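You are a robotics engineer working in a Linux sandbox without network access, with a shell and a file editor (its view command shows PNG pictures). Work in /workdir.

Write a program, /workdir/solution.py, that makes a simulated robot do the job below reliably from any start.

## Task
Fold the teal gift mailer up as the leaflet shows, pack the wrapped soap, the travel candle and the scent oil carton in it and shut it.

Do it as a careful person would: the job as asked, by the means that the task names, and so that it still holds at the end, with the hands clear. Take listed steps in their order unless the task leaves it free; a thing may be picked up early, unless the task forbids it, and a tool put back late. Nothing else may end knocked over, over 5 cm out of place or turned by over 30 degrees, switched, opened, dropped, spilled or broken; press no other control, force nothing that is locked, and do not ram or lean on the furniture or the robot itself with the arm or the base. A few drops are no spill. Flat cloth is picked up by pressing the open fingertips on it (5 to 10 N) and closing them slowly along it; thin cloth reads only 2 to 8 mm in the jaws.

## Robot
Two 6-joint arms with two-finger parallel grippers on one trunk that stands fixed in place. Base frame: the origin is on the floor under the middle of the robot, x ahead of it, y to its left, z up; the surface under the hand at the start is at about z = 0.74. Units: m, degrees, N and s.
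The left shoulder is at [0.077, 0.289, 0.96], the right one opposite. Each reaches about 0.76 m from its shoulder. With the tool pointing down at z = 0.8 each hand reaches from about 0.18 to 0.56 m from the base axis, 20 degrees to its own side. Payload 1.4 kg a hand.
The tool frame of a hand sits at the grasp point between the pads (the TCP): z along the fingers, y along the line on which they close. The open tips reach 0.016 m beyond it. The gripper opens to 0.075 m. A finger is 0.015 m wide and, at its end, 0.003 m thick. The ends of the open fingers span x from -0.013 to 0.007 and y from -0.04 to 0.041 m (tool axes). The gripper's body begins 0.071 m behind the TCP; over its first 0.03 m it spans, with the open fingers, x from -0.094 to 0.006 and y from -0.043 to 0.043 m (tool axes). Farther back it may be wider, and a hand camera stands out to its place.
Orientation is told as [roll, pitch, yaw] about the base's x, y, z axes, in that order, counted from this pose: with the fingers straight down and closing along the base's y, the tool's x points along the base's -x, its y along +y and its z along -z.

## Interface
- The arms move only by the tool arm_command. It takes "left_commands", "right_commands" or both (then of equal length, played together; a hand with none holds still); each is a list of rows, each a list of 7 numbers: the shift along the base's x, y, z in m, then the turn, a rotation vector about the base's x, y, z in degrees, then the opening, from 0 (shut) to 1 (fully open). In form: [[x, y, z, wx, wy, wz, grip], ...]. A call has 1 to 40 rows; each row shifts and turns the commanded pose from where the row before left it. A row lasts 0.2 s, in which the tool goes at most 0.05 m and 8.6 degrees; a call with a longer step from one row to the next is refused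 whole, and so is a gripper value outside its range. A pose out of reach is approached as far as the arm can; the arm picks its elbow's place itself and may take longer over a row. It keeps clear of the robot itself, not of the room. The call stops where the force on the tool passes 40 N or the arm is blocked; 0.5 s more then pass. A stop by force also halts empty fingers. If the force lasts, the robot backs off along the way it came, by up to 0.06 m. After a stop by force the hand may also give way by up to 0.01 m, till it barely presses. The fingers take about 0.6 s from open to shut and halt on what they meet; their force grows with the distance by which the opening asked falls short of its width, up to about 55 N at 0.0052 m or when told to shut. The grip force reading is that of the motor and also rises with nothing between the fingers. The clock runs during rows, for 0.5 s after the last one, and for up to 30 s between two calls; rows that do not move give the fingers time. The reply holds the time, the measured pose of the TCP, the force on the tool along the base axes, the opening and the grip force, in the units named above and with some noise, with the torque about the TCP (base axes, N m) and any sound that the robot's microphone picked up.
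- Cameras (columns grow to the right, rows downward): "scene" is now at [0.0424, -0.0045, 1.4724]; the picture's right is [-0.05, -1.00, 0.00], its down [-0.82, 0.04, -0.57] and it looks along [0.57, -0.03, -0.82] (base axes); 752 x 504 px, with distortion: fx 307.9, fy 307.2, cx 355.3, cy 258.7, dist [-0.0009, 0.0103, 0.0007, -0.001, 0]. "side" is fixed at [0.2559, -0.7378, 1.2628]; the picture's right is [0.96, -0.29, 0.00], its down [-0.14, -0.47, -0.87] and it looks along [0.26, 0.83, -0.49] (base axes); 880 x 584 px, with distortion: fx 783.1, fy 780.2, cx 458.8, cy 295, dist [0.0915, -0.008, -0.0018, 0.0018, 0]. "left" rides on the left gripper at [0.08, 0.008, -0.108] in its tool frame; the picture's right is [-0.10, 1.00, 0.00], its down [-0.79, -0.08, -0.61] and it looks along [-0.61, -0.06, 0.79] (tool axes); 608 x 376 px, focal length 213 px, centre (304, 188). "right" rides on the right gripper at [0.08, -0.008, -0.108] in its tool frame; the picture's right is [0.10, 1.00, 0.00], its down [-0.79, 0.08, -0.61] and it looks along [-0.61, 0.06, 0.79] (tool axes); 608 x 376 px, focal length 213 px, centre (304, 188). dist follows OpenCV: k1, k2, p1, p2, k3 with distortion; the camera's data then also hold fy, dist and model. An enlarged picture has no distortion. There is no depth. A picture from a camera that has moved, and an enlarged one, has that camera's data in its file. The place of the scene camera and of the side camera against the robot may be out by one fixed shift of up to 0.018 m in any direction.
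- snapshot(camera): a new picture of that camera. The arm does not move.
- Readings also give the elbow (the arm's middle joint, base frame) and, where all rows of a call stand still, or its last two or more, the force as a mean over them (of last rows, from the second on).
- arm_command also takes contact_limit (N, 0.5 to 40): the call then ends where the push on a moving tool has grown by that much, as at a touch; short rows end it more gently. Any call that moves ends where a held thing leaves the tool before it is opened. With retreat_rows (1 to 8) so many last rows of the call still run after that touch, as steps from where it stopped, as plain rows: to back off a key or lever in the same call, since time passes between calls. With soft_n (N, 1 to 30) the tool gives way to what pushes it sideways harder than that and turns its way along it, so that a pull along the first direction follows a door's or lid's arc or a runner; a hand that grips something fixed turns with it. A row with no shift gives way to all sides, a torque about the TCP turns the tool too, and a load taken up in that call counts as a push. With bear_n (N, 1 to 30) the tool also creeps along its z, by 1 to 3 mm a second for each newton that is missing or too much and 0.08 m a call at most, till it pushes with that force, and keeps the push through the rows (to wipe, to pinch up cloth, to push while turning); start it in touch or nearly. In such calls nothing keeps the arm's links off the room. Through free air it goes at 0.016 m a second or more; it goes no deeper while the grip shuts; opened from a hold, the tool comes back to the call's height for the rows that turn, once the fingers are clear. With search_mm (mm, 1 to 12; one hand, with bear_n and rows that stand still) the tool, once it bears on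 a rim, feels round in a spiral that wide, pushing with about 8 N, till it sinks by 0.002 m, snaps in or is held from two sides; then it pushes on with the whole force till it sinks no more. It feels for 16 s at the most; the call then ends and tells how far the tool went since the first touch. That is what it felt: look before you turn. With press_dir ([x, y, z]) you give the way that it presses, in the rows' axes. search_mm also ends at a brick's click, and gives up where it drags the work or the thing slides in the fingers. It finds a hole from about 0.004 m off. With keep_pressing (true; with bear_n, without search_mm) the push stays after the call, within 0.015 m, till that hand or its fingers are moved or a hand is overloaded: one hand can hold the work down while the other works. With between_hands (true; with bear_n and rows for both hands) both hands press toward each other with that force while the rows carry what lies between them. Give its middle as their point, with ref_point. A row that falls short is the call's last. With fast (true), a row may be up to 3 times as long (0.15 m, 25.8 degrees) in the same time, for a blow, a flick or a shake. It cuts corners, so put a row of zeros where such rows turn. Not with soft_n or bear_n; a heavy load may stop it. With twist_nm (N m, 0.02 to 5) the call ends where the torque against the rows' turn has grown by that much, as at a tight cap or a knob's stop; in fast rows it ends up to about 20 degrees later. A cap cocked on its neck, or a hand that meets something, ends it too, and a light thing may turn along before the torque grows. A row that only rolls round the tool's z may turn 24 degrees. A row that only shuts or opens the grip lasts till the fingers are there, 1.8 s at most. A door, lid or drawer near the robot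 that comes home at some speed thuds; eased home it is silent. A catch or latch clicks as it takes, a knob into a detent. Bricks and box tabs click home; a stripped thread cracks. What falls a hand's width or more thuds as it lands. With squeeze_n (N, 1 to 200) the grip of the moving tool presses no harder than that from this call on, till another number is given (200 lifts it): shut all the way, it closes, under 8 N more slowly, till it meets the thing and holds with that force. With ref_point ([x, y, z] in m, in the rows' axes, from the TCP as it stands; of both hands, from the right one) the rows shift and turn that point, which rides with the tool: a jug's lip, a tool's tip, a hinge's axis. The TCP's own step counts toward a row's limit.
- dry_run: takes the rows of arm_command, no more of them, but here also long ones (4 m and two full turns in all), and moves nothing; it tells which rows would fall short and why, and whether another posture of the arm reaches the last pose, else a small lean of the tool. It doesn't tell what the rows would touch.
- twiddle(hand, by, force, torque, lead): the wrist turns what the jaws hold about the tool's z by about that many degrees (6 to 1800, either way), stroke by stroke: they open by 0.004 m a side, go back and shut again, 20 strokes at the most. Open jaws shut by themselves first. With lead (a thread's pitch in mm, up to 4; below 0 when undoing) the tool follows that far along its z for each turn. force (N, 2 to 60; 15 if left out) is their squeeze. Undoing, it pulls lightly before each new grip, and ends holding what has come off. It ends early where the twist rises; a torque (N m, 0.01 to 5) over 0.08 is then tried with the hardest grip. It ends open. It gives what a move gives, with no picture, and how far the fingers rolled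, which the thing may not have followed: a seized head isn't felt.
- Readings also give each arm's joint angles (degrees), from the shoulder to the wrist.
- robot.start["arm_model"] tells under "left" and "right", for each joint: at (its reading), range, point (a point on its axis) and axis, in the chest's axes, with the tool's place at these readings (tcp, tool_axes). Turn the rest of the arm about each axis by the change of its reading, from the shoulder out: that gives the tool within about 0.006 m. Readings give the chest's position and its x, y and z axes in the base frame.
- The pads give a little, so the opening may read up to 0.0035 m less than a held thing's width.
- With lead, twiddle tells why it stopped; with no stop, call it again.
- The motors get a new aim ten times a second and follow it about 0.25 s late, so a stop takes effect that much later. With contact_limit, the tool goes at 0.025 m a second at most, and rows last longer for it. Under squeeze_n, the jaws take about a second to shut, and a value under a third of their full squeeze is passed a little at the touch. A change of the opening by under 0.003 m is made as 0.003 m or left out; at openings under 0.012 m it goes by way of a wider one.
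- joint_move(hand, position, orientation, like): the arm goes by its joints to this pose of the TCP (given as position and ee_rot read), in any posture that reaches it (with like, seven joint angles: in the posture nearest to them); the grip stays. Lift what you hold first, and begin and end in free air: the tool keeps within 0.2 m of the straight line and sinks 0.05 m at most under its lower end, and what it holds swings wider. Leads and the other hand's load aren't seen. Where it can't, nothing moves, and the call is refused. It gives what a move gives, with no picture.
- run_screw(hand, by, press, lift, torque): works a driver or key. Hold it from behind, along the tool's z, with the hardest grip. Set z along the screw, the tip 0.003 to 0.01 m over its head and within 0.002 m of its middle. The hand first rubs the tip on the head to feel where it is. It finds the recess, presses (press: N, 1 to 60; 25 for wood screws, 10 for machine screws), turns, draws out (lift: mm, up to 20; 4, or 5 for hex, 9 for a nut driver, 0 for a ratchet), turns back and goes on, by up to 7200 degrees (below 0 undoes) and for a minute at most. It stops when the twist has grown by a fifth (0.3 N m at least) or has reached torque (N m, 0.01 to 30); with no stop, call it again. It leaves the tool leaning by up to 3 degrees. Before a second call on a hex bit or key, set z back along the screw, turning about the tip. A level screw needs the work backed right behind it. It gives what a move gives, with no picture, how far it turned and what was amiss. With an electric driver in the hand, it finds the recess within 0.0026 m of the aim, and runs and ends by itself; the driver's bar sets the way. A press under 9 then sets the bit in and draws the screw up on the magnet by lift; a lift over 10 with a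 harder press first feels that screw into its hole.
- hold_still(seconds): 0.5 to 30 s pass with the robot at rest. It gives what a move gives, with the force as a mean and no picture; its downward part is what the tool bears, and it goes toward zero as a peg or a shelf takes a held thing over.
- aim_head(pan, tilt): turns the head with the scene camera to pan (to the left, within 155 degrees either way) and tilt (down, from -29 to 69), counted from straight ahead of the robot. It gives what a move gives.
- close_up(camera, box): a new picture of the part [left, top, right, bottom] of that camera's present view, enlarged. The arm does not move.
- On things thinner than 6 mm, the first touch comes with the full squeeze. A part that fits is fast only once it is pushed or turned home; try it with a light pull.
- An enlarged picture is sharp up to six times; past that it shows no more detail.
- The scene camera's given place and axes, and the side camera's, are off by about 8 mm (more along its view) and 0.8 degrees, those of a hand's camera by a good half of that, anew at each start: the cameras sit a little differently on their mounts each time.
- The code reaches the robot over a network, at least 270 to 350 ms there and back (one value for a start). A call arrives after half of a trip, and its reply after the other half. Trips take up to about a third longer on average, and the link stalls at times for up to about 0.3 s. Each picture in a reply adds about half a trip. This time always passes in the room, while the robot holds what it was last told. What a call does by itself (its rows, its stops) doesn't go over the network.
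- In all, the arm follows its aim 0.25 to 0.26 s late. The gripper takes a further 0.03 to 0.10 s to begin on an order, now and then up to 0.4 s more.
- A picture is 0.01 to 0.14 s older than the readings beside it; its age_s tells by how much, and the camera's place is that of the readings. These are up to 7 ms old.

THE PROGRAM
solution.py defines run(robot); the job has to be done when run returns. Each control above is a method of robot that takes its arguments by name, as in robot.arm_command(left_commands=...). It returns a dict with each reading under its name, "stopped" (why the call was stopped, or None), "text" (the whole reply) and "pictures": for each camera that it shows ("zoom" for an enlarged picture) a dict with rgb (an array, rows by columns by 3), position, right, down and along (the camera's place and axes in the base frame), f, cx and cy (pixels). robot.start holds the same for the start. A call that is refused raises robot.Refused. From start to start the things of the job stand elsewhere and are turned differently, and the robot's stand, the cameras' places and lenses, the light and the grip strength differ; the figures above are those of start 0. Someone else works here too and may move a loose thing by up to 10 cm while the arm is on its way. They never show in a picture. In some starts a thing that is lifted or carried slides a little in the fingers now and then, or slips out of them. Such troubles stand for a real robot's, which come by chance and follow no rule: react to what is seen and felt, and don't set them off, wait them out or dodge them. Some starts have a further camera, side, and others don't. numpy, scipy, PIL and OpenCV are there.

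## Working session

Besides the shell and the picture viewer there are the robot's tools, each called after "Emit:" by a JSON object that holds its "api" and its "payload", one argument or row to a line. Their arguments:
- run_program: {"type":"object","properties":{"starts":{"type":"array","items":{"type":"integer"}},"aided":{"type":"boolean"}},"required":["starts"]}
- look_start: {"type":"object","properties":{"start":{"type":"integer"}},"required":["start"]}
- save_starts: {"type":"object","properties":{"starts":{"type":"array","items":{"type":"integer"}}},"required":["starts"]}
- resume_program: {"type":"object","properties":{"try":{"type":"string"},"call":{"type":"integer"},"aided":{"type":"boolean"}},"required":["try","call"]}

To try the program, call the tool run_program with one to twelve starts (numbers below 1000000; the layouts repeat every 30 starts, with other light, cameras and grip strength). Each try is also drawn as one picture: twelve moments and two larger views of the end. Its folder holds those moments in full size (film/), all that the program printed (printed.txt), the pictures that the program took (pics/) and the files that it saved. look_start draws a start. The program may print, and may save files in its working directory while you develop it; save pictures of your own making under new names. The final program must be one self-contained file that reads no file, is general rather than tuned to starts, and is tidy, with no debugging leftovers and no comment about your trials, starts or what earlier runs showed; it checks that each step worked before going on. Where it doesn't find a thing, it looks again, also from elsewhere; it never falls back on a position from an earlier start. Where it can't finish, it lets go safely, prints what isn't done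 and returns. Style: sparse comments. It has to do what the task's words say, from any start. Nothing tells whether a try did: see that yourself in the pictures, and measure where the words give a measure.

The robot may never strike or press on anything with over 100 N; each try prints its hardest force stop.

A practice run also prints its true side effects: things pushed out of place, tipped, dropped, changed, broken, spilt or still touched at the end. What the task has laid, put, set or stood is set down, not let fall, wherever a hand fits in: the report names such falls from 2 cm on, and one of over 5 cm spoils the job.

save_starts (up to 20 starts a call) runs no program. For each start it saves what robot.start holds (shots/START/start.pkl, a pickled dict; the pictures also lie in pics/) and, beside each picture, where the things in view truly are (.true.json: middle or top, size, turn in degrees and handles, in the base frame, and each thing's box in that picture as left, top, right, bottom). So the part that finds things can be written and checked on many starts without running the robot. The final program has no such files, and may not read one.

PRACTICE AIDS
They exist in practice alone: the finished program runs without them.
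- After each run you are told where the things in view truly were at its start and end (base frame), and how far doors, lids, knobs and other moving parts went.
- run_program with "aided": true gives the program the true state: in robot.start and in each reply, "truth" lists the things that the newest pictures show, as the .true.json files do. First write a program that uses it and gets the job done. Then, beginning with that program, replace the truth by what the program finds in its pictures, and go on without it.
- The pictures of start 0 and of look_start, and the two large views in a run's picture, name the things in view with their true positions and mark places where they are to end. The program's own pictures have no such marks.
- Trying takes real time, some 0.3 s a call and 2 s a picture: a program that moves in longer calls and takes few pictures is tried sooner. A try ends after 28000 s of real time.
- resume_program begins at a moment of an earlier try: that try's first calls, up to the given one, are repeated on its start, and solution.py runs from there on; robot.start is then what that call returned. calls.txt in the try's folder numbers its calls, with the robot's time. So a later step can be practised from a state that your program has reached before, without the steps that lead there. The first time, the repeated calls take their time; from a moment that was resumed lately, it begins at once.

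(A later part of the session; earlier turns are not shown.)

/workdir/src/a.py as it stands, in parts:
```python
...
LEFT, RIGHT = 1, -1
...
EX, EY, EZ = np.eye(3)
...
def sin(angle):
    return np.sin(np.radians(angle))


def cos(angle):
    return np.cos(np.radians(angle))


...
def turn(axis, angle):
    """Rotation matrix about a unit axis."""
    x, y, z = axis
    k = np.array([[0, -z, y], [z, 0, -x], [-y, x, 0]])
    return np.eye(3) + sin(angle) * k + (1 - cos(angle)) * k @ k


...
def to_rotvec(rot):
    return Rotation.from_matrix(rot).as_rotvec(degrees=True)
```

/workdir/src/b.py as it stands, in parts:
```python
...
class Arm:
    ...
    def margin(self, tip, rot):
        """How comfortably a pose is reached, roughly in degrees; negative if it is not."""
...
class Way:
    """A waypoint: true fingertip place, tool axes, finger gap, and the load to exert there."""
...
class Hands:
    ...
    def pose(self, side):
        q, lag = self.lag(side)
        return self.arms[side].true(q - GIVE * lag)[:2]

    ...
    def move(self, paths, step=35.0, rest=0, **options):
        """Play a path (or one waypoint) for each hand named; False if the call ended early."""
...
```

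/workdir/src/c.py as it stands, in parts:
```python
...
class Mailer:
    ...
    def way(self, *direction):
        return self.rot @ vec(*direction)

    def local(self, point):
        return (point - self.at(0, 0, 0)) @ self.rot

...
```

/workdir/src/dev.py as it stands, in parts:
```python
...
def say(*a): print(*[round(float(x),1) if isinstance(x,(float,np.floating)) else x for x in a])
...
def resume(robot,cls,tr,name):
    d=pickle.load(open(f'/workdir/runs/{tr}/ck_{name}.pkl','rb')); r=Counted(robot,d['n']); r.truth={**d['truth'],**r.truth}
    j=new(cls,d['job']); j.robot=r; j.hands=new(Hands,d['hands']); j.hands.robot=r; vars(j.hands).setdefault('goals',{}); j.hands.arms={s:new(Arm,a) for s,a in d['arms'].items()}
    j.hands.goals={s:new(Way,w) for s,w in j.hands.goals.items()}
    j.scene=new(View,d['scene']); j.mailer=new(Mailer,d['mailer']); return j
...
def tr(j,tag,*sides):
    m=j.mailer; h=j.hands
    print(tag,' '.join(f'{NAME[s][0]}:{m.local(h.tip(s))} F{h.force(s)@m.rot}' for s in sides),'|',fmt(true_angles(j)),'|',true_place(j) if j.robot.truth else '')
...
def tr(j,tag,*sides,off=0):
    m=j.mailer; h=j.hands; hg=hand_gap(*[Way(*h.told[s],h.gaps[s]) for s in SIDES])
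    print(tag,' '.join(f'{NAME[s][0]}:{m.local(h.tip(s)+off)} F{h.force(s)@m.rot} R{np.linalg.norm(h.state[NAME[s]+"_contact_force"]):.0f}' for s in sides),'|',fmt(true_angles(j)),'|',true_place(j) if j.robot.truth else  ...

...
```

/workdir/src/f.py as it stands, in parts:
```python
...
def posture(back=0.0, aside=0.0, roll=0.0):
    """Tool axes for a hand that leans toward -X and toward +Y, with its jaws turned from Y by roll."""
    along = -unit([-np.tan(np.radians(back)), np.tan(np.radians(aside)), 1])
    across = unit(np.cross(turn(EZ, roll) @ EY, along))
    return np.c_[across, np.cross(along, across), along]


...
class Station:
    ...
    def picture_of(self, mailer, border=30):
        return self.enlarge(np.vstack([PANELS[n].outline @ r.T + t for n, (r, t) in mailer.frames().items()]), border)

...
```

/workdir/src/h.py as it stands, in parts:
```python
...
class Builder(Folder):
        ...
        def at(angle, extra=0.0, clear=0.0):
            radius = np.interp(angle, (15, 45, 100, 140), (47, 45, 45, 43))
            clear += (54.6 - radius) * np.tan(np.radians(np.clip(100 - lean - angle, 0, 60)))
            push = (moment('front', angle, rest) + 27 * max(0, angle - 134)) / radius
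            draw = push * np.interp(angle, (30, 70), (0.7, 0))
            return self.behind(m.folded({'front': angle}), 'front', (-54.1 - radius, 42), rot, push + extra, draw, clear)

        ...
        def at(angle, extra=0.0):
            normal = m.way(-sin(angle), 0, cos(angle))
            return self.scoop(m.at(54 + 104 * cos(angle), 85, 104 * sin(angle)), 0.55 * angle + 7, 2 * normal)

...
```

```bash
cd /workdir && cat src/h.py src/dev.py off.py mk.sh p.sh
```

```text
# How the hand stands (lean back, lean aside, roll) at each angle of an ear, stroke by stroke.
FRONT_STROKE = [(-30, 15, 35, -60), (30, 22, 40, -60), (90, 15, 40, -60), (150, 3, 40, -60)]
FIRST_BACK_STROKE = [(-20, 12, 45, 0), (50, 20, 45, 0), (90, 20, 45, 8)]
LAST_BACK_STROKE = [(90, 35, 42, -90), (125, 32, 35, -90)]


class Builder(Folder):
    def sweep_front(self, peak):
        m, rest = self.mailer, self.mailer.angles['front']
        self.hold(RIGHT, (20, -35), [(10, -45, 0), (18, -45, 0), (25, -45, 0)], 22)
        self.look()
        rot = self.easiest(LEFT, [(b, 20, -90) for b in (30, 25, 20, 15)], [(-112, 42, 3)])
        lean = np.degrees(np.arctan2(rot[:, 2] @ m.way(1, 0, 0), -rot[2, 2]))

        def at(angle, extra=0.0, clear=0.0):
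            radius = np.interp(angle, (15, 45, 100, 140), (47, 45, 45, 43))
            clear += (54.6 - radius) * np.tan(np.radians(np.clip(100 - lean - angle, 0, 60)))
            push = (moment('front', angle, rest) + 27 * max(0, angle - 134)) / radius
            draw = push * np.interp(angle, (30, 70), (0.7, 0))
            return self.behind(m.folded({'front': angle}), 'front', (-54.1 - radius, 42), rot, push + extra, draw, clear)

        start = at(rest, clear=6)
        start.tip[2] = max(start.tip[2], TABLE + jut(rot, -EZ) + 2)
        self.travel(LEFT, Way(start.tip - m.way(6, 0, 0), rot))
        tr(self, 'start', LEFT, RIGHT)
        self.sweep(LEFT, at, [*np.linspace(rest, 130, int((130 - rest) / 20) + 2), (130 + peak) / 2, peak])
        self.hands.move({LEFT: [at(a) for a in (140, 130, 115, 100)] + [at(88, 0, 12)]}, step=15)
        self.lift_off(LEFT, height=50)
        tr(self, 'off', LEFT, RIGHT)

    def behind_lid(self, angle, extra=0.0, rest=999.0, slid=0.0):
        """The left fingertip behind the lid, with the back wall at this angle; slid takes it down onto the wall."""
        m, radius = self.mailer, 106 - 63 * slid
        rot = m.rot @ slant(np.interp(angle, (60, 110), (25, 10)), np.interp(angle, (60, 110), (22, 33)) + 27 * slid)
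        push = (moment('back', angle, rest) + 27 * max(0, angle - 134)) / radius
        return self.behind(m.folded({'back': angle}), 'back', (54.1 + radius, 76 - 14 * slid), rot, push + extra)

    def scoop(self, point, roll=15.0, force=(0, 0, 0)):
        """The open left hand, lying low, with its lower fingertip at a point."""
        rot = self.mailer.rot @ slant(25, 22) @ turn(EZ, roll)
        return Way(point + rot[:, 1] * FULL_GAP / 2 * np.sign(rot[2, 1]), rot, FULL_GAP, force)

    def raise_back(self):
        """Pressing the bent front flap flat tips the rest of the blank up, and a finger gets under the lid."""
        m, hands = self.mailer, self.hands
        rot = self.easiest(RIGHT, [(20, -35, 90), (30, -40, 90)], [(-98, -30, 3)])
        spot = m.at(-98, -30, CARD)
        self.travel(RIGHT, self.pressing(spot + (10 + 44 * sin(m.angles['front'])) * EZ, rot, 0 * EZ))
        hands.move({RIGHT: [self.pressing(spot, rot, 0 * EZ), self.pressing(spot, rot, -8 * EZ)]}, step=8)
        self.travel(LEFT, self.scoop(m.at(120, 165, 17)), height=150)
        hands.move({LEFT: [self.scoop(m.at(145, 110, 17)), self.scoop(m.at(157, 85, 25))]}, step=15)
        tr(self, 'under', LEFT, RIGHT)
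        self.lift_off(RIGHT)
        self.hold(RIGHT, (-25, -30), [(30, -35, 90), (35, -40, 90)], 16)
        tr(self, 'held', LEFT, RIGHT)

        def at(angle, extra=0.0):
            normal = m.way(-sin(angle), 0, cos(angle))
            return self.scoop(m.at(54 + 104 * cos(angle), 85, 104 * sin(angle)), 0.55 * angle + 7, 2 * normal)

        for a in (30, 50, 70, 90):
            hands.move({LEFT: at(a)}, step=15)
            tr(self, f'a{a}', LEFT, RIGHT)
        ways = [at(a) for a in (75, 60, 45, 30)]
        hands.move({LEFT: ways + [Way(ways[-1].tip + m.way(-25, 100, 30), ways[-1].rot, FULL_GAP)]}, step=20)
        self.lift_off(RIGHT, height=15)

    def overfold_back(self, peak):
        m, rest = self.mailer, self.mailer.angles['back']
        self.hold(RIGHT, (-15, -122), [(0, -40, 0), (10, -45, 0)], 22)
        self.look()
        start = self.behind_lid(rest - 14)
        self.travel(LEFT, Way(start.tip - 90 * start.rot[:, 2], start.rot))
        self.hands.move({LEFT: start}, step=20)
        tr(self, 'behind', LEFT, RIGHT)
        self.sweep(LEFT, lambda a, extra: self.behind_lid(a, extra, rest), np.linspace(rest, 126, 4), most=1)
        for k in (0.25, 0.5, 0.75, 1):
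            self.hands.move({LEFT: self.behind_lid(124, 0, 68, k)}, step=15)
            tr(self, f'slid {k}', LEFT)
        self.sweep(LEFT, lambda a, extra: self.behind_lid(a, extra, 68, 1), [124, 134, (134 + peak) / 2, peak])
        ways = [self.behind_lid(a, 0, 86, 1) for a in (140, 130, 115, 100, 85)]
        self.hands.move({LEFT: ways + [Way(ways[-1].tip + m.way(*shift), ways[-1].rot)
                                       for shift in ((25, 0, 0), (25, 120, 60))]}, step=18)
        tr(self, 'off', LEFT, RIGHT)

    def stroke_ear(self, name, stroke, peak):
        m, side = self.mailer, name[1]
        rest, (angles, *leans) = m.angles[name], np.array(stroke).T

        def at(angle, rest, clear=0.0):
            back, aside, roll = (np.interp(angle, angles, lean) for lean in leans)
            point = (71 * np.sign(PANELS[name].outline[0, 0]), 126 * side)
            return self.behind(m.folded({name: angle}), name, point, m.rot @ posture(back, side * aside, side * roll),
                               moment(name, angle, rest) / 36, 0, clear)

        start, after = at(min(rest, 75) - 8, rest, clear=10), max(rest, 0.6 * (peak - 16))
        self.travel(side, Way(start.tip + m.way(0, 45 * side, 45), start.rot), height=70)
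        self.hands.move({side: [start] + [at(a, rest) for a in np.arange(peak, rest - 8, -12)[::-1]]}, step=15, rest=1)
        tr(self, f'ear {peak:.0f}', side)
        ways = [at(after + k * (peak - after), after, c) for k, c in ((0.7, 0), (0.4, 2), (0.1, 6), (-0.1, 10))]
        self.hands.move({side: ways + [Way(ways[-1].tip + m.way(0, 55 * side, 55), ways[-1].rot)]}, step=20)
        m.angles[name] = after

    def fold_ears(self, side):
        self.hold(-side, (0, -125 * side), [(b, -a * side, 90 * side) for b, a in ((15, 25), (20, 40))], 20)
        self.look()
        self.stroke_ear(('back ear', side), FIRST_BACK_STROKE, 86)
        self.stroke_ear(('front ear', side), FRONT_STROKE, 162)
        self.stroke_ear(('back ear', side), LAST_BACK_STROKE, 162)
        self.lift_off(-side)

    def pry_side(self, side):
        rot = self.easiest(side, [(b, 0, 0) for b in (27, 34)], [(-10, 180 * side, 3)])
        self.pry(side, ('inner', side), (-10, 208.8 * side), 60, rot, 30)

    def square_walls(self, side):
        """Two fingertips on the edges of a pair of ears draw the front and back wall upright."""
        m = self.mailer

        def at(share, force=0.0, lift=0.0):
            rot = m.rot @ posture(4 + 9 * share, 10 * side, -90 * side)
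            return Way(m.at(-2 - 3 * share, 89.8 * side, 55 - 11 * share + lift), rot, 62 - 40 * share, -force * EZ)

        self.travel(side, at(0, lift=20), height=110)
        self.hands.move({side: [at(0)] + [at(share, 9) for share in np.linspace(0, 1, 6)]}, step=8, rest=2)
        self.picture_of(m); tr(self, 'drawn', side)
        self.hands.move({side: [at(1, lift=6), at(1, lift=65)]}, step=20)

    def rolling(self, side, angle):
        """The finger that rolls a side wall over. The angle is that of the inner wall against the table."""
        m = self.mailer
        outer, top, inner = ((name, side) for name in ('outer', 'top', 'inner'))
        first = m.angles[top] + m.angles[inner]
        wall = np.clip(angle - first - np.interp(angle - first, (0, 30), (0, 15)), 0, 90)
        strip = np.clip(angle - wall - m.angles[inner] - 10, 0, 80)
        shape = m.folded({outer: wall, top: strip, inner: angle - wall - strip})
        reach = np.interp(angle, (first, 55), (38, 17))
        rot = m.rot @ posture(27, side * np.interp(angle, (55, 110, 170), (45, 25, 0)))
        way = self.behind(shape, inner, (0, (155.1 + reach) * side), rot)
        push = np.interp(angle, (115, 130), (1.4, 4.6))
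        way.force = push * m.way(0, -side * sin(min(angle, 180)), cos(min(angle, 180)))
        way.gap = np.interp(angle, (115, 150), (0, 1)) * (110 - side * m.local(way.tip)[1])
        way.tip += side * way.gap / 2 * rot[:, 1]
        return shape, way

    def roll_side(self, side):
        m, hands = self.mailer, self.hands
        self.hold(-side, (5, -58 * side), [(b, -15 * side, 0) for b in (30, 36, 42)], 20)
        self.look()
        first = m.angles['top', side] + m.angles['inner', side]

        def astride(gap, height, down=0.0, clear=0.0, asked=None):
            return Way(m.at(0, side * (94.6 + clear - gap / 2), height), m.rot @ posture(27),
                       gap if asked is None else asked, -down * EZ)

        rot = self.rolling(side, first)[1].rot
        start = Way(m.at(0, 215 * side, jut(rot, -EZ) + 1.5), rot)
        self.travel(side, start)
        hands.move({side: Way(start.tip - m.way(0, 18 * side, 0), rot)}, step=10)
        hands.move({side: [self.rolling(side, a)[1] for a in np.linspace(first + 8, 195, 24)]}, step=15)
        self.picture_of(m); tr(self, f'rolled', side)
        hands.move({side: [astride(34, 44, 4, 8), astride(27, 34, 3.5), astride(22, 28, 3.5), astride(13, 27, 3)]}, step=5)
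        self.picture_of(m); tr(self, f'astride {hands.gap(side):.1f}', side)
        hands.move({side: astride(9, 27, 3, asked=0)}, squeeze_n=7, rest=5)
        self.picture_of(m); tr(self, f'pinched {hands.gap(side):.1f}', side)
        hands.move({side: [astride(9, 24, 10, asked=0), astride(9, 18, 18, asked=0)]}, step=4, rest=2)
        self.picture_of(m); tr(self, f'stroked {hands.gap(side):.1f}', *SIDES)
        ck(self, 'pinched')
        hands.move({side: [astride(*step) for step in ((9, 18), (19, 18), (28, 24), (40, 36), (56, 60), (70, 135))]},
                   step=10, squeeze_n=200)
        self.lift_off(-side, height=70)

    def seat_side(self, side):
        """Press on the top of a rolled wall till its tabs click."""
        point = self.mailer.at(3, 88.5 * side, 58)
        rot = self.easiest(side, [(b, 15 * side, -90 * side) for b in (25, 32)], [(3, 88.5 * side, 58)])
        self.press({side: (point, rot)}, 8)
        for force in (15, 22, 28, 33):
            self.hands.move({side: self.pressing(point, rot, -force * EZ)}, step=6, rest=2)
            self.picture_of(self.mailer); tr(self, force, side)
        self.lift_off(side)
# ======== dev harness
import pickle, os, glob, time
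np.set_printoptions(suppress=True, precision=1, linewidth=220)
def say(*a): print(*[round(float(x),1) if isinstance(x,(float,np.floating)) else x for x in a])
class Counted:
    def __init__(s,robot,n=0): s._r=robot; s.start=robot.start; s.Refused=robot.Refused; s.n=n; s.truth={t['name']:t for t in robot.start.get('truth',[])}; s.clock=0; s.last={}
    def __getattr__(s,k):
        f=getattr(s._r,k)
        def g(**kw):
            s.n+=1; r=f(**kw); s.clock=r.get('clock',s.clock); s.last=r
            s.truth.update({t['name']:t for t in r.get('truth',[])})
            odd=[f'{a}: {v}'[:200] for a,v in r.items() if a not in ('stopped','text','clock','chest position','chest axes','head pan, tilt','truth','pictures') and not a.startswith(('left_','right_')) and 'joints allow' not in a and 'stops so far' not in a and not a.startswith('stopped')]
            odd+=[l for l in r.get('text','').split('\n') if 'click' in l or 'thud' in l or 'sound' in l or 'heard' in l][:2]
            if (odd or r.get('stopped')) and k not in('dry_run','snapshot','close_up'): print('  !',s.n,k,r.get('stopped'),odd)
            return r
        return g
def plain(o): return {k:v for k,v in vars(o).items() if k not in('robot','hands','arms','scene','mailer','rgb','teal','card')}
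def ck(j,name):
    st={k:v for k,v in j.hands.state.items() if k!='pictures'}
    pickle.dump(dict(n=j.robot.n,job=plain(j),hands={**plain(j.hands),'state':st,'goals':{s:vars(w) for s,w in j.hands.goals.items()}},arms={s:plain(a) for s,a in j.hands.arms.items()},scene=plain(j.scene),mailer=plain(j.mailer),truth=j.robot.truth),open(f'ck_{name}.pkl','wb'))
    print(f'== ck {name} call {j.robot.n} t={j.robot.clock}')
def new(cls,d): o=cls.__new__(cls); vars(o).update(d); return o
def resume(robot,cls,tr,name):
    d=pickle.load(open(f'/workdir/runs/{tr}/ck_{name}.pkl','rb')); r=Counted(robot,d['n']); r.truth={**d['truth'],**r.truth}
    j=new(cls,d['job']); j.robot=r; j.hands=new(Hands,d['hands']); j.hands.robot=r; vars(j.hands).setdefault('goals',{}); j.hands.arms={s:new(Arm,a) for s,a in d['arms'].items()}
    j.hands.goals={s:new(Way,w) for s,w in j.hands.goals.items()}
    j.scene=new(View,d['scene']); j.mailer=new(Mailer,d['mailer']); return j
TN={'front':'front wall','back':'back wall','lid':'lid','tuck':'tuck flap'}
for _s in SIDES:
    for _a,_b in (('front ear','front ear'),('back ear','back ear'),('outer','outer wall'),('top','wall top'),('inner','inner wall'),('wing','lid wing')): TN[_a,_s]=NAME[_s]+' '+_b
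def short(n): return n if isinstance(n,str) else NAME[n[1]][0].upper()+''.join(w[:2] for w in n[0].split())
def true_angles(j): return {k:j.robot.truth['teal gift mailer '+v]['now'] for k,v in TN.items() if 'teal gift mailer '+v in j.robot.truth}
def true_place(j):
    m=j.robot.truth['teal gift mailer']; return vec(1e3*m['centre'][0],1e3*m['centre'][1],m['yaw']+90)
def fmt(a): return ' '.join(f'{short(k)}={v:.0f}' for k,v in a.items() if abs(v)>1.6)
def tr(j,tag,*sides):
    m=j.mailer; h=j.hands
    print(tag,' '.join(f'{NAME[s][0]}:{m.local(h.tip(s))} F{h.force(s)@m.rot}' for s in sides),'|',fmt(true_angles(j)),'|',true_place(j) if j.robot.truth else '')
from scipy.spatial import cKDTree
def hand_cloud(gap):
    P=[]
    for s in np.r_[0:30:3,30:82:5]:
        x0=np.interp(s,[0,47,70],[-8,-48,-94]); y1=np.interp(s,[0,26,69],[2.2,7,24.5])
        for x in np.linspace(x0,6.5,max(3,int((6.5-x0)/5))):
            for y in (0,y1): P+=[(x,gap/2+y,16-s),(x,-gap/2-y,16-s)]
    for s in (81,98,115):
        for x in np.linspace(-97,7,12):
            for y in np.linspace(-43,43,10): P.append((x,y,16-s))
    for s in range(115,270,12):
        for a in range(0,360,20): P.append((-44+(30 if s<210 else 42)*cos(a),(30 if s<210 else 42)*sin(a),16-s))
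    for k in np.linspace(0,1,8): P+=[(7+70*k,y,16-112-25*k) for y in(-10,10)]
    for x in (72,92,112):
        for y in(-24,0,24):
            for s in(120,140,160): P.append((x,y,16-s))
    return np.array(P)-TIP
def cloud(w): return hand_cloud(w.gap)@w.rot.T+w.tip
def hand_gap(a,b): return cKDTree(cloud(a)).query(cloud(b))[0].min()
def panel_gaps(w,m,below=8,smin=0):
    C=cloud(w); C=C[-(C-w.tip)@w.rot[:,2]>=smin]; out={}
    for n,(R,t) in m.frames().items():
        p=PANELS[n]; L=(C-t)@R; d=np.hypot(np.maximum((L[:,:2]@p.normals.T-p.limits).max(1),0),np.maximum(abs(L[:,2]-CARD/2)-CARD/2,0))
        if d.min()<below: out[short(n)]=(round(float(d.min()),1),int(-(C[d.argmin()]-w.tip)@w.rot[:,2]))
    return out
def now(j,s): return Way(*j.hands.pose(s),j.hands.gap(s))
def tr(j,tag,*sides,off=0):
    m=j.mailer; h=j.hands; hg=hand_gap(*[Way(*h.told[s],h.gaps[s]) for s in SIDES])
    print(tag,' '.join(f'{NAME[s][0]}:{m.local(h.tip(s)+off)} F{h.force(s)@m.rot} R{np.linalg.norm(h.state[NAME[s]+"_contact_force"]):.0f}' for s in sides),'|',fmt(true_angles(j)),'|',true_place(j) if j.robot.truth else '',f'HANDS {hg:.0f}' if hg<45 else '')

def dev_look(j):
    view=j.picture_of(j.mailer,45); ta=true_angles(j); seen={t['name'] for t in j.robot.last.get('truth',[])}
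    pickle.dump(dict(view={k:v for k,v in plain(view).items()},rgb=view.rgb.astype('uint8'),place=j.mailer.place.copy(),prior=dict(j.mailer.angles),true=ta,fresh=[k for k in ta if 'teal gift mailer '+TN[k] in seen],true_place=true_place(j)),open(f'look_{j.robot.n:03d}.pkl','wb'))
    j.mailer.angles.update(ta)
    fit=fit_edges(j.mailer,view,[16,10,6,4,2],place=(10,10,4))
    say('look',j.robot.n,j.mailer.place,*fit,'|',fmt(ta),'|',j.mailer.place-true_place(j))
def skeleton(j,s,w):
    a=j.hands.arms[s]; q=a.solve(a.true,w.tip,w.rot,a.guess(w.tip))[0]; _,_,J,P=a.true(q); ax=J[3:].T
    seg=[(P[2]+30*EZ,P[3]),(P[3]-25*ax[3],P[3]+25*ax[3]),(P[3],P[4]),(P[4]-40*ax[4],P[4]+25*ax[4]),(P[5],w.tip+w.rot@vec(-42,0,-125))]
    return np.vstack([np.linspace(p,r,10) for p,r in seg])
def arm_gap(j,wl,wr):
    A,B=skeleton(j,LEFT,wl),skeleton(j,RIGHT,wr); D=np.linalg.norm(A[:,None]-B[None],axis=2)-76; i,k=np.unravel_index(D.argmin(),D.shape)
    x=min(cKDTree(A).query(cloud(wr))[0].min(),cKDTree(B).query(cloud(wl))[0].min())-38
    return f'{D.min():.0f}({i/10:.1f},{k/10:.1f})/{x:.0f}/{hand_gap(wl,wr):.0f}'
def wrist_gaps(j,s,w,m,below=20):
    C=skeleton(j,s,w)[10:40]; out={}
    for n,(R,t) in m.frames().items():
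        p=PANELS[n]; L=(C-t)@R; d=np.hypot(np.maximum((L[:,:2]@p.normals.T-p.limits).max(1),0),abs(L[:,2]))-38
        if d.min()<below: out['w'+short(n)]=round(float(d.min()))
    return out
import glob
for f in sorted(glob.glob('/workdir/src/?.py'))+['/workdir/src/dev.py']: exec(open(f).read())
class R0: pass
def job(place=(403,180,7),start=0,cls=None):
    r=R0(); r.start=pickle.load(open(f'/workdir/shots/{start}/start.pkl','rb')); r.truth={}
    j=(cls or Builder)(r); j.mailer=Mailer(place); return j
def low(w): return round(cloud(w)[-(cloud(w)-w.tip)@w.rot[:,2]>20][:,2].min()-TABLE)
PL=((406,188,8),(430,240,5),(400,280,5),(400,90,5))
def depth(w,m,name,sign=1):
    R,t=m.frames()[name]; p=PANELS[name]; L=(cloud(w)-t)@R; ins=(L[:,:2]@p.normals.T-p.limits).max(1)<0
    z=L[ins,2] if sign>0 else CARD-L[ins,2]
    z=z[z<40]
    return round(float(z.max())) if len(z) else -99
def review(j,side,fn,angles,state,name,places=PL,below=6):
    """fn(m,angle)->(mailer, Way)"""
    for a in angles:
        mg=[]
        for p in places:
            j.mailer=Mailer(p).folded(state); mm,w=fn(j.mailer,a); mg.append(round(j.hands.arms[side].margin(w.tip,w.rot)))
        g=panel_gaps(w,mm,below,12); g.pop(short(name),None)
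        print(f'   {a}: {mg} low {low(w)} in {depth(w,mm,name)}',g)
def search(j,sides,fn,angles,state,backs,asides,rolls,places=PL,top=4,ignore=()):
    """fn(m,side,angle,rot)->(mailer,name,Way)"""
    for a in angles:
        res=[]
        for b in backs:
            for s in asides:
                for r in rolls:
                    side=sides[0]; m=Mailer(places[0]).folded(state); mm,name,w=fn(m,side,a,m.rot@posture(b,side*s,side*r))
                    g=panel_gaps(w,mm,20,14); [g.pop(short(n),None) for n in (name,*ignore)]
                    cl=min([v[0] for v in g.values()]+[20,low(w)]); d=depth(w,mm,name)
                    if cl<1 or d>14: continue
                    mg=99
                    for side in sides:
                        for p in places:
                            if mg<0: break
                            m=Mailer(p).folded(state); w=fn(m,side,a,m.rot@posture(b,side*s,side*r))[2]; mg=min(mg,j.hands.arms[side].margin(w.tip,w.rot))
                    res.append((round(min(mg/1.5,cl,16-d)),(b,s,r),round(mg),round(cl),d))
        res.sort(key=lambda t:-t[0]); print(a,res[:top])
cd /workdir; cat $(ls src/?.py) src/dev.py - > solution.py; python3 -m py_compile solution.py && echo built
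r=$(ls -d runs/* | tail -1); echo $r; sed -n "${1:-1},${2:-200}p" $r/printed.txt | cut -c1-${3:-175}
```

```bash
cd /workdir && for r in 040 041 042 043; do echo "== $r"; grep -v posture runs/${r}_start0/printed.txt | cut -c1-230 | head -42; done; ls runs/043_start0 runs/041_start0
```

```text
== 040
look 155 [407.7 185.6   6.6] 0.4 155 | front=81 back=83 Lfrea=87 Lbaea=82 Lwi=12 Rfrea=84 Rbaea=86 Rin=9 | [ 9.7 20.6  0.6]
rolled 55 gap 0 lag [-3.8  3.9  0.8] r:[   3.8 -162.9   44. ] F[-0.9  1.5  1.5] R2 | front=81 back=82 Lfrea=87 Lbaea=82 Lwi=12 Rfrea=84 Rbaea=86 Rou=17 Rto=14 Rin=34 | [399. 168.   7.] 
rolled 110 gap 0 lag [ 0.9 -0.4 -3.7] r:[ -0.9 -94.2  83.4] F[ 0.5  1.7 -1.9] R5 | front=80 back=82 Lfrea=87 Lbaea=82 Lwi=12 Rfrea=87 Rbaea=88 Rou=82 Rto=7 Rin=22 | [399. 168.   7.] 
rolled 140 gap 22 lag [ 2.8 -8.6 -4. ] r:[ -1.8 -81.3  77.9] F[ 0.7  1.8 -4.1] R7 | front=80 back=82 Lfrea=87 Lbaea=82 Lwi=12 Rfrea=96 Rbaea=98 Rou=91 Rto=18 Rin=38 | [399. 168.   7.] 
rolled 170 gap 40 lag [ 1.8 -8.8  0.4] r:[ -1.8 -81.8  66.2] F[-0.1 -0.8 -3.6] R4 | front=80 back=82 Lfrea=87 Lbaea=82 Lwi=12 Rfrea=91 Rbaea=90 Rou=90 Rto=50 Rin=41 | [399. 168.   7.] 
rolled 195 gap 40 lag [ 2.4 -6.2  1.7] r:[ -2.4 -83.3  55.2] F[-0.  -1.1 -3.7] R5 | front=81 back=82 Lfrea=87 Lbaea=82 Lwi=12 Rfrea=89 Rbaea=89 Rou=88 Rto=72 Rin=44 | [399. 168.   7.] 
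gap 34 z 46: 33.5 r:[ -6.  -80.1  36.7] F[-0.4 -1.7 -3. ] R3 | front=81 back=82 Lfrea=87 Lbaea=82 Lwi=12 Rfrea=89 Rbaea=89 Rou=88 Rto=77 Rin=66 | [399. 168.   7.] 
gap 27 z 36: 26.8 r:[ -7.7 -80.   26.6] F[ 0.3 -1.  -2.6] R4 | front=81 back=82 Lfrea=87 Lbaea=82 Lwi=12 Rfrea=89 Rbaea=89 Rou=88 Rto=76 Rin=80 | [399. 168.   7.] 
gap 24 z 27: 23.9 r:[ -7.1 -81.9  22. ] F[ 0.5 -0.8 -2.9] R2 | front=82 back=82 Lfrea=87 Lbaea=82 Lwi=12 Rfrea=89 Rbaea=89 Rou=89 Rto=76 Rin=86 | [399. 168.   7.] 
  ! 174 arm_command stopped in row 1 (right hand): the held thing left the tool; the commanded pose is now the measured one []
gap 14 z 18: 12.7 r:[ -5.8 -85.8  18.4] F[ 1.1 -0.2 -3.7] R4 | front=82 back=82 Lfrea=87 Lbaea=82 Lwi=12 Rfrea=90 Rbaea=89 Rou=90 Rto=70 Rin=106 | [398. 169.   7.] 
pinched gap 8.6 l:[ 4.2 60.1  0.2] F[ -1.8   1.  -15.4] R25 r:[ -5.6 -86.7  18.3] F[ 1.5 -0.  -7.8] R8 | front=82 back=82 Lfrea=87 Lbaea=82 Lwi=12 Rfrea=90 Rbaea=90 Rou=90 Rto=69 Rin=111 | [398. 169.   7.] 
== ck pinched call 178 t=425.7
look 182 [408.1 189.9   7.8] 0.4 142 | front=81 back=82 Lfrea=87 Lbaea=82 Lwi=12 Rfrea=90 Rbaea=90 Rou=90 Rto=34 Rin=64 | [10.1 20.9  0.8]
== ck sideR call 182 t=436.3
== 041
nipped 2.6 l:[ 5.5 90.2 17.3] F[-0.2  0.2  0.5] R1 | front=74 back=72 Lfrea=92 Lbaea=86 Lwi=12 Rfrea=84 Rbaea=86 Rin=9 | [399. 164.   6.] 
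stroked 3.9 l:[  0.5 103.1   6.2] F[  1.9  -1.5 -23.2] R22 | front=83 back=82 Lfrea=74 Lbaea=69 Lwi=12 Rfrea=84 Rbaea=86 Rin=9 | [397. 164.   6.] 
nipped 2.6 l:[ 7.6 88.7 15.4] F[-1.4  0.   3.6] R0 | front=80 back=82 Lfrea=87 Lbaea=71 Lwi=12 Rfrea=84 Rbaea=86 Rin=9 | [401. 160.   5.] 
stroked 2.9 l:[-6.9 90.6  5.4] F[  4.5  -0.2 -27.5] R25 | front=90 back=80 Lfrea=88 Lbaea=71 Lwi=12 Rfrea=84 Rbaea=86 Rin=9 | [385. 162.   7.] 
look 160 [394.4 182.9   7.5] 0.5 187 | front=90 back=80 Lfrea=88 Lbaea=71 Lwi=12 Rfrea=84 Rbaea=86 Rin=9 | [ 9.4 20.9  0.5]
== ck held call 160 t=396.3
rolled 55 gap 0 lag [-2.5  7.   2.1] r:[   2.5 -166.    42.7] F[-0.4  2.8  1. ] R3 | front=90 back=80 Lfrea=88 Lbaea=71 Lwi=12 Rfrea=84 Rbaea=86 Rou=16 Rto=14 Rin=35 | [386. 163.   7.] 
rolled 110 gap 0 lag [ 0.3 -0.3 -1.6] r:[ -0.3 -94.3  81.3] F[-0.2  0.8 -0.9] R3 | front=90 back=80 Lfrea=88 Lbaea=71 Lwi=12 Rfrea=89 Rbaea=88 Rou=84 Rto=7 Rin=23 | [386. 163.   7.] 
rolled 140 gap 22 lag [ 2.4 -5.1 -2.4] r:[ -1.4 -84.8  76.3] F[ 0.2  2.  -3.8] R4 | front=90 back=80 Lfrea=88 Lbaea=71 Lwi=12 Rfrea=90 Rbaea=90 Rou=90 Rto=21 Rin=38 | [386. 163.   7.] 
rolled 170 gap 40 lag [ 2.3 -6.1  1.2] r:[ -2.3 -84.6  65.4] F[-0.1 -0.5 -3.6] R4 | front=90 back=80 Lfrea=88 Lbaea=71 Lwi=12 Rfrea=90 Rbaea=90 Rou=90 Rto=52 Rin=40 | [386. 163.   7.] 
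rolled 195 gap 40 lag [ 2.2 -4.  -1.7] r:[ -2.2 -85.5  58.7] F[ 0.5 -0.7 -4.8] R5 | front=90 back=80 Lfrea=88 Lbaea=71 Lwi=12 Rfrea=90 Rbaea=90 Rou=90 Rto=62 Rin=47 | [386. 163.   7.] 
gap 34 z 44: 33.8 r:[ -3.1 -79.2  42. ] F[-0.1 -1.4 -2.8] R2 | front=90 back=80 Lfrea=88 Lbaea=71 Lwi=12 Rfrea=89 Rbaea=89 Rou=88 Rto=78 Rin=55 | [386. 163.   7.] 
gap 27 z 32: 26.8 r:[ -4.  -81.2  31.9] F[ 0.4 -0.4 -3.6] R4 | front=90 back=80 Lfrea=88 Lbaea=71 Lwi=12 Rfrea=90 Rbaea=92 Rou=90 Rto=81 Rin=70 | [386. 163.   7.] 
gap 22 z 23: 22.1 r:[ -5.  -84.6  18.4] F[-0.  -0.5 -2.4] R2 | front=90 back=80 Lfrea=88 Lbaea=71 Lwi=12 Rfrea=89 Rbaea=89 Rou=89 Rto=84 Rin=82 | [386. 163.   7.] 
gap 14 z 16: 14.3 r:[ -5.2 -87.1  18.8] F[ 1.3  0.1 -4.6] R6 | front=90 back=80 Lfrea=88 Lbaea=71 Lwi=12 Rfrea=90 Rbaea=90 Rou=90 Rto=70 Rin=102 | [386. 163.   7.] 
pinched gap 8.8 l:[ 9.3 92.7  5.4] F[  4.4   1.  -27.2] R26 r:[ -4.5 -89.7  16.4] F[ 0.9 -0.2 -6.9] R7 | front=90 back=80 Lfrea=88 Lbaea=71 Lwi=12 Rfrea=90 Rbaea=90 Rou=90 Rto=73 Rin=107 | [386. 163.   7.] 
== ck pinched call 182 t=425.5
look 186 [400.8 182.3   5.6] 0.6 188 | front=90 back=82 Lfrea=88 Lbaea=68 Lwi=11 Rfrea=90 Rbaea=90 Rou=90 Rto=73 Rin=106 | [ 9.8 20.3  0.6]
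== ck sideR call 186 t=436.8
== 042
46.8
4 r:[  3.7 -89.2  61. ] F[ 0.7  0.2 -4.5] R6 | front=89 back=83 Lfrea=88 Lbaea=68 Lwi=11 Rfrea=90 Rbaea=90 Rou=90 Rto=75 Rin=104 | [391. 162.   5.] 
8 r:[  4.8 -88.9  61.5] F[ 0.1 -0.2 -8.2] R8 | front=89 back=83 Lfrea=88 Lbaea=68 Lwi=11 Rfrea=90 Rbaea=90 Rou=90 Rto=77 Rin=102 | [391. 162.   5.] 
14 r:[  4.8 -89.1  62.1] F[  0.3  -0.  -14.6] R14 | front=89 back=83 Lfrea=88 Lbaea=68 Lwi=11 Rfrea=90 Rbaea=90 Rou=90 Rto=79 Rin=100 | [391. 162.   5.] 
20 r:[  4.  -89.2  61.4] F[  0.3  -0.1 -20.8] R20 | front=89 back=83 Lfrea=88 Lbaea=68 Lwi=11 Rfrea=90 Rbaea=90 Rou=90 Rto=80 Rin=99 | [391. 162.   5.] 
  ! 196 arm_command None ['heard: click, click', 'heard: click, click']
28 r:[  3.7 -89.6  58.1] F[ -0.8  -0.7 -27.9] R27 | front=89 back=88 Lfrea=88 Lbaea=68 Lwi=11 Rfrea=90 Rbaea=90 Rou=90 Rto=80 Rin=99 | [391. 162.   5.] 
look 200 [401.4 182.4   5.6] 0.5 184 | front=89 back=88 Lfrea=88 Lbaea=68 Lwi=11 Rfrea=90 Rbaea=90 Rou=90 Rto=80 Rin=99 | [10.4 20.4  0.6]
side  | front=89 back=88 Lfrea=88 Lbaea=68 Lwi=11 Rfrea=90 Rbaea=90 Rou=90 Rto=80 Rin=99 | [391. 162.   5.] 
== 043
drawn l:[ 1.  96.1 43.4] F[-1.4 -1.3 -6.5] R7 | front=92 back=86 Lfrea=78 Lbaea=71 Lwi=12 Rfrea=84 Rbaea=86 Rin=9 | [396. 164.   7.] 
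look 152 [405.3 184.5   7.8] 0.5 200 | front=81 back=85 Lfrea=82 Lbaea=72 Lwi=12 Rfrea=84 Rbaea=86 Rin=9 | [ 9.3 20.5  0.8]
== ck squared call 152 t=383.2
  ! 154 arm_command None ["left hand out of reach, approached as far as the arm can: row 17 (row 17: the arm would meet the robot's body; short by 0.007 m and 1.0 degrees)"]
look 155 [404.4 184.8   7.9] 0.4 147 | front=81 back=85 Lfrea=82 Lbaea=72 Lwi=12 Rfrea=84 Rbaea=86 Rin=9 | [ 9.4 20.8  0.9]
rolled r:[ -1.4 -83.9  58.1] F[ 0.2 -1.  -4.4] R4 | front=81 back=84 Lfrea=82 Lbaea=72 Lwi=12 Rfrea=92 Rbaea=90 Rou=90 Rto=66 Rin=43 | [395. 166.   8.] 
  ! 160 arm_command stopped in row 8 (right hand): the held thing left the tool; the commanded pose is now the measured one []
  ! 161 arm_command None ["left hand out of reach, approached as far as the arm can: row 20 (row 20: the arm would meet the robot's body; short by 0.004 m and 1.0 degrees)"]
astride 13.0 r:[ -3.9 -86.9  20.8] F[0. 0. 0.] R2 | front=82 back=84 Lfrea=82 Lbaea=72 Lwi=12 Rfrea=89 Rbaea=89 Rou=90 Rto=68 Rin=106 | [396. 167.   8.] 
pinched 8.6 r:[ -6.9 -89.5  16. ] F[-0.6 -0.9  0.1] R1 | front=82 back=84 Lfrea=82 Lbaea=72 Lwi=12 Rfrea=90 Rbaea=90 Rou=90 Rto=69 Rin=111 | [396. 166.   8.] 
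stroked 8.6 l:[ 0.1 60.9  2.2] F[-0.1  0.   0.1] R12 r:[ -7.4 -88.4  17.3] F[  1.   -0.2 -19.1] R22 | front=82 back=84 Lfrea=82 Lbaea=72 Lwi=12 Rfrea=90 Rbaea=90 Rou=90 Rto=68 Rin=112 | [396. 166.   8.] 
== ck pinched call 166 t=422.6
  ! 168 arm_command None ["left hand out of reach, approached as far as the arm can: row 2 (row 2: the arm would meet the robot's body; short by 0.028 m and 0.0 degrees)"]
  ! 169 arm_command None ["left hand out of reach, approached as far as the arm can: row 1 (row 1: the arm would meet the robot's body; short by 0.024 m and 2.0 degrees)"]
look 170 [398.9 182.9   8.9] 0.2 67 | front=81 back=83 Lfrea=82 Lbaea=72 Lwi=12 Rfrea=84 Rbaea=90 Rou=90 Rto=39 Rin=66 | [ 9.9 14.9  0.9]
== ck rolledR call 170 t=431.6
runs/041_start0:
calls.txt
ck_held.pkl
ck_pinched.pkl
ck_sideR.pkl
film
film.png
look_160.pkl
look_186.pkl
pics
printed.txt
solution.py

runs/043_start0:
calls.txt
ck_pinched.pkl
ck_rolledR.pkl
ck_squared.pkl
film
film.png
look_152.pkl
look_155.pkl
look_170.pkl
pics
printed.txt
solution.py
```

```bash
cd /workdir
sh mk.sh <<'E'
def run(robot):
    j=resume(robot,Builder,'043_start0','pinched'); m=j.mailer; h=j.hands; side=RIGHT
    h.goals.pop(LEFT,None)
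    say('force',h.state['right_finger_force'],h.gap(side))
    tip=m.local(h.tip(side)); say(tip)
    def tilted(t,down,N):
        rot=m.rot@turn(EX,side*t)@posture(27)
        gap=9*cos(t)+40*sin(t)
        inner=m.at(tip[0],side*85,tip[2])
        return Way(inner+side*rot[:,1]*gap/2,rot,0,-down*EZ,m.way(side*N*35*min(1,t/3),0,0))
    h.move({side:tilted(0,10,0)},squeeze_n=18,rest=4)
    j.picture_of(m); tr(j,f'sq {h.gap(side):.1f} {h.state["right_finger_force"]}',side)
    for t in (3,6,10,14):
        say(h.arms[side].margin(tilted(t,10,18).tip,tilted(t,10,18).rot))
        h.move({side:tilted(t,10,18)},step=5,rest=3)
        j.picture_of(m); tr(j,f'tilt {t} {h.gap(side):.1f} {h.state["right_finger_force"]} {to_rotvec(m.rot.T@h.pose(side)[1]@posture(27).T)}',side)
    h.move({side:tilted(0,6,0)},step=5,rest=3)
    j.picture_of(m); tr(j,f'back {h.gap(side):.1f} {h.state["right_finger_force"]}',side)
    def astride(gap,height): return Way(m.at(0,side*(94.6-gap/2),height),m.rot@posture(27),gap)
    h.move({side:[astride(*s) for s in ((9,18),(19,18),(28,24),(40,36),(56,60),(70,135))]},step=10,squeeze_n=200)
    j.picture_of(m); tr(j,'free',side)
E
```

```text
built
```

Emit:
{"api": "resume_program", "payload": {
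  "try": "043_start0",
  "call": 166,
  "aided": true
}}

```text
start 0: the program ran to its end; ended at 445 s after 14 calls; force stops 0; side effects: gift mailer is still touched; picture: runs/044_start0/film.png
truly, at the start (base frame, m): teal gift mailer middle [0.413, 0.13, 0.741], turned -81.0 degrees; wrapped soap middle [0.474, -0.154, 0.759], turned 101.0 degrees; teal gift mailer inside top [0.417, 0.131, 0.743], turned -81.0 degrees; travel candle middle [0.385, -0.163, 0.761], turned 98.0 degrees; scent oil carton middle [0.302, -0.182, 0.761], turned 93.0 degrees; teal gift mailer front wall middle [0.332, 0.117, 0.741], turned to 0.0 degrees (shut 90.0, open 0.0); teal gift mailer left front ear middle [0.316, 0.23, 0.741], turned to -0.0 degrees (shut 90.0, open 0.0); teal gift mailer right front ear middle [0.351, 0.005, 0.741], turned to -0.0 degrees (shut 90.0, open 0.0); teal gift mailer left outer wall middle [0.394, 0.249, 0.741], turned to -0.0 degrees (shut 90.0, open 0.0); teal gift mailer right outer wall middle [0.431, 0.01, 0.741], turned to -0.0 degrees (shut 90.0, open 0.0); teal gift mailer left wall top middle [0.389, 0.28, 0.741], turned to 0.0 degrees (shut 90.0, open 0.0); gift goods board middle [0.385, -0.167, 0.744], turned 98.0 degrees; teal gift mailer back wall middle [0.493, 0.143, 0.741], turned to -0.0 degrees (shut 90.0, open 0.0); teal gift mailer right wall top middle [0.436, -0.02, 0.741], turned to 0.0 degrees (shut 90.0, open 0.0); teal gift mailer left inner wall middle [0.385, 0.31, 0.741], turned to 0.0 degrees (shut 90.0, open 0.0); teal gift mailer left back ear middle [0.474, 0.254, 0.741], turned to 0.0 degrees (shut 90.0, open 0.0)
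truly, at the end (base frame, m): teal gift mailer middle [0.396, 0.166, 0.741], turned -82.0 degrees; wrapped soap middle [0.474, -0.154, 0.759], turned 101.0 degrees; teal gift mailer inside top [0.4, 0.167, 0.743], turned -82.0 degrees; travel candle middle [0.385, -0.163, 0.761], turned 98.0 degrees; scent oil carton middle [0.302, -0.182, 0.761], turned 93.0 degrees; teal gift mailer left front ear middle [0.349, 0.254, 0.77], turned to 81.5 degrees (shut 90.0, open 0.0); teal gift mailer left back ear middle [0.417, 0.267, 0.77], turned to 71.8 degrees (shut 90.0, open 0.0); teal gift mailer left outer wall middle [0.379, 0.286, 0.742], turned to 0.4 degrees (shut 90.0, open 0.0); teal gift mailer front wall middle [0.339, 0.158, 0.768], turned to 82.6 degrees (shut 90.0, open 0.0); teal gift mailer right wall top middle [0.408, 0.077, 0.798], turned to 73.1 degrees (shut 90.0, open 0.0); teal gift mailer back wall middle [0.452, 0.174, 0.769], turned to 83.8 degrees (shut 90.0, open 0.0); teal gift mailer left wall top middle [0.375, 0.316, 0.742], turned to 0.4 degrees (shut 90.0, open 0.0); teal gift mailer right lid wing middle [0.475, 0.074, 0.849], turned to 0.1 degrees (shut 90.0, open 0.0); teal gift mailer right inner wall middle [0.408, 0.08, 0.771], turned to 105.9 degrees (shut 90.0, open 0.0); teal gift mailer right front ear middle [0.375, 0.072, 0.77], turned to 89.5 degrees (shut 90.0, open 0.0); teal gift mailer right outer wall middle [0.409, 0.073, 0.769], turned to 89.7 degrees (shut 90.0, open 0.0)
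truly, parts that move: teal gift mailer front wall turns from 90 (shut) to 0 (open) degrees: 0 at the start, 0 to 91.5 on the way, 82.6 at the end; teal gift mailer left front ear turns from 90 (shut) to 0 (open) degrees: -0 at the start, -0 to 90.1 on the way, 81.5 at the end; teal gift mailer right front ear turns from 90 (shut) to 0 (open) degrees: -0 at the start, -0 to 91.5 on the way, 89.5 at the end; teal gift mailer left outer wall turns from 90 (shut) to 0 (open) degrees: -0 at the start, -0 to 0.4 on the way, 0.4 at the end; teal gift mailer right outer wall turns from 90 (shut) to 0 (open) degrees: -0 at the start, -0 to 90.5 on the way, 89.7 at the end; teal gift mailer left wall top turns from 90 (shut) to 0 (open) degrees: 0 at the start, 0 to 0.4 on the way, 0.4 at the end; teal gift mailer back wall turns from 90 (shut) to 0 (open) degrees: -0 at the start, -0 to 86.4 on the way, 83.8 at the end; teal gift mailer right wall top turns from 90 (shut) to 0 (open) degrees: 0 at the start, -0.3 to 76.1 on the way, 73.1 at the end
force 33.8 8.6
[ -7.4 -88.4  17.3]
sq 8.6 34.2 r:[ -7.3 -88.   16.7] F[ 0.2 -0.2 -9.7] R12 | front=82 back=84 Lfrea=82 Lbaea=72 Lwi=12 Rfrea=90 Rbaea=90 Rou=90 Rto=69 Rin=111 | [396. 167.   8.] 
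30.6
tilt 3 8.8 35.8 [-1.9  0.5  0.5] r:[ -7.6 -88.1  16.8] F[-0.5 -3.4 -8.2] R13 | front=82 back=84 Lfrea=82 Lbaea=72 Lwi=12 Rfrea=90 Rbaea=90 Rou=90 Rto=70 Rin=110 | [396. 167.   8.] 
30.4
tilt 6 9.9 19.3 [-3.8  0.8 -0.4] r:[ -8.7 -87.6  16.7] F[-0.4 -3.7 -7.8] R12 | front=82 back=84 Lfrea=82 Lbaea=72 Lwi=12 Rfrea=90 Rbaea=90 Rou=90 Rto=72 Rin=108 | [396. 167.   8.] 
30.1
tilt 10 13.0 19.3 [-8.1  1.  -0.9] r:[ -8.9 -89.3  16.3] F[-0.1 -3.3 -7.7] R13 | front=82 back=84 Lfrea=82 Lbaea=72 Lwi=12 Rfrea=90 Rbaea=90 Rou=90 Rto=75 Rin=106 | [396. 167.   8.] 
29.9
tilt 14 16.4 17.7 [-12.4   1.   -0.6] r:[ -9.2 -90.8  16.1] F[-0.2 -3.1 -7.4] R13 | front=82 back=84 Lfrea=82 Lbaea=72 Lwi=12 Rfrea=90 Rbaea=90 Rou=90 Rto=76 Rin=104 | [396. 167.   8.] 
back 9.1 15.7 r:[ -7.7 -89.2   9.7] F[-1.3 -0.6 -3.3] R5 | front=83 back=84 Lfrea=82 Lbaea=72 Lwi=12 Rfrea=90 Rbaea=90 Rou=90 Rto=76 Rin=104 | [396. 167.   8.] 
free r:[-10.4 -72.  120. ] F[-0.3  0.2  2.8] R5 | front=83 back=84 Lfrea=82 Lbaea=72 Lwi=12 Rfrea=90 Rbaea=90 Rou=90 Rto=73 Rin=106 | [396. 166.   8.]
```

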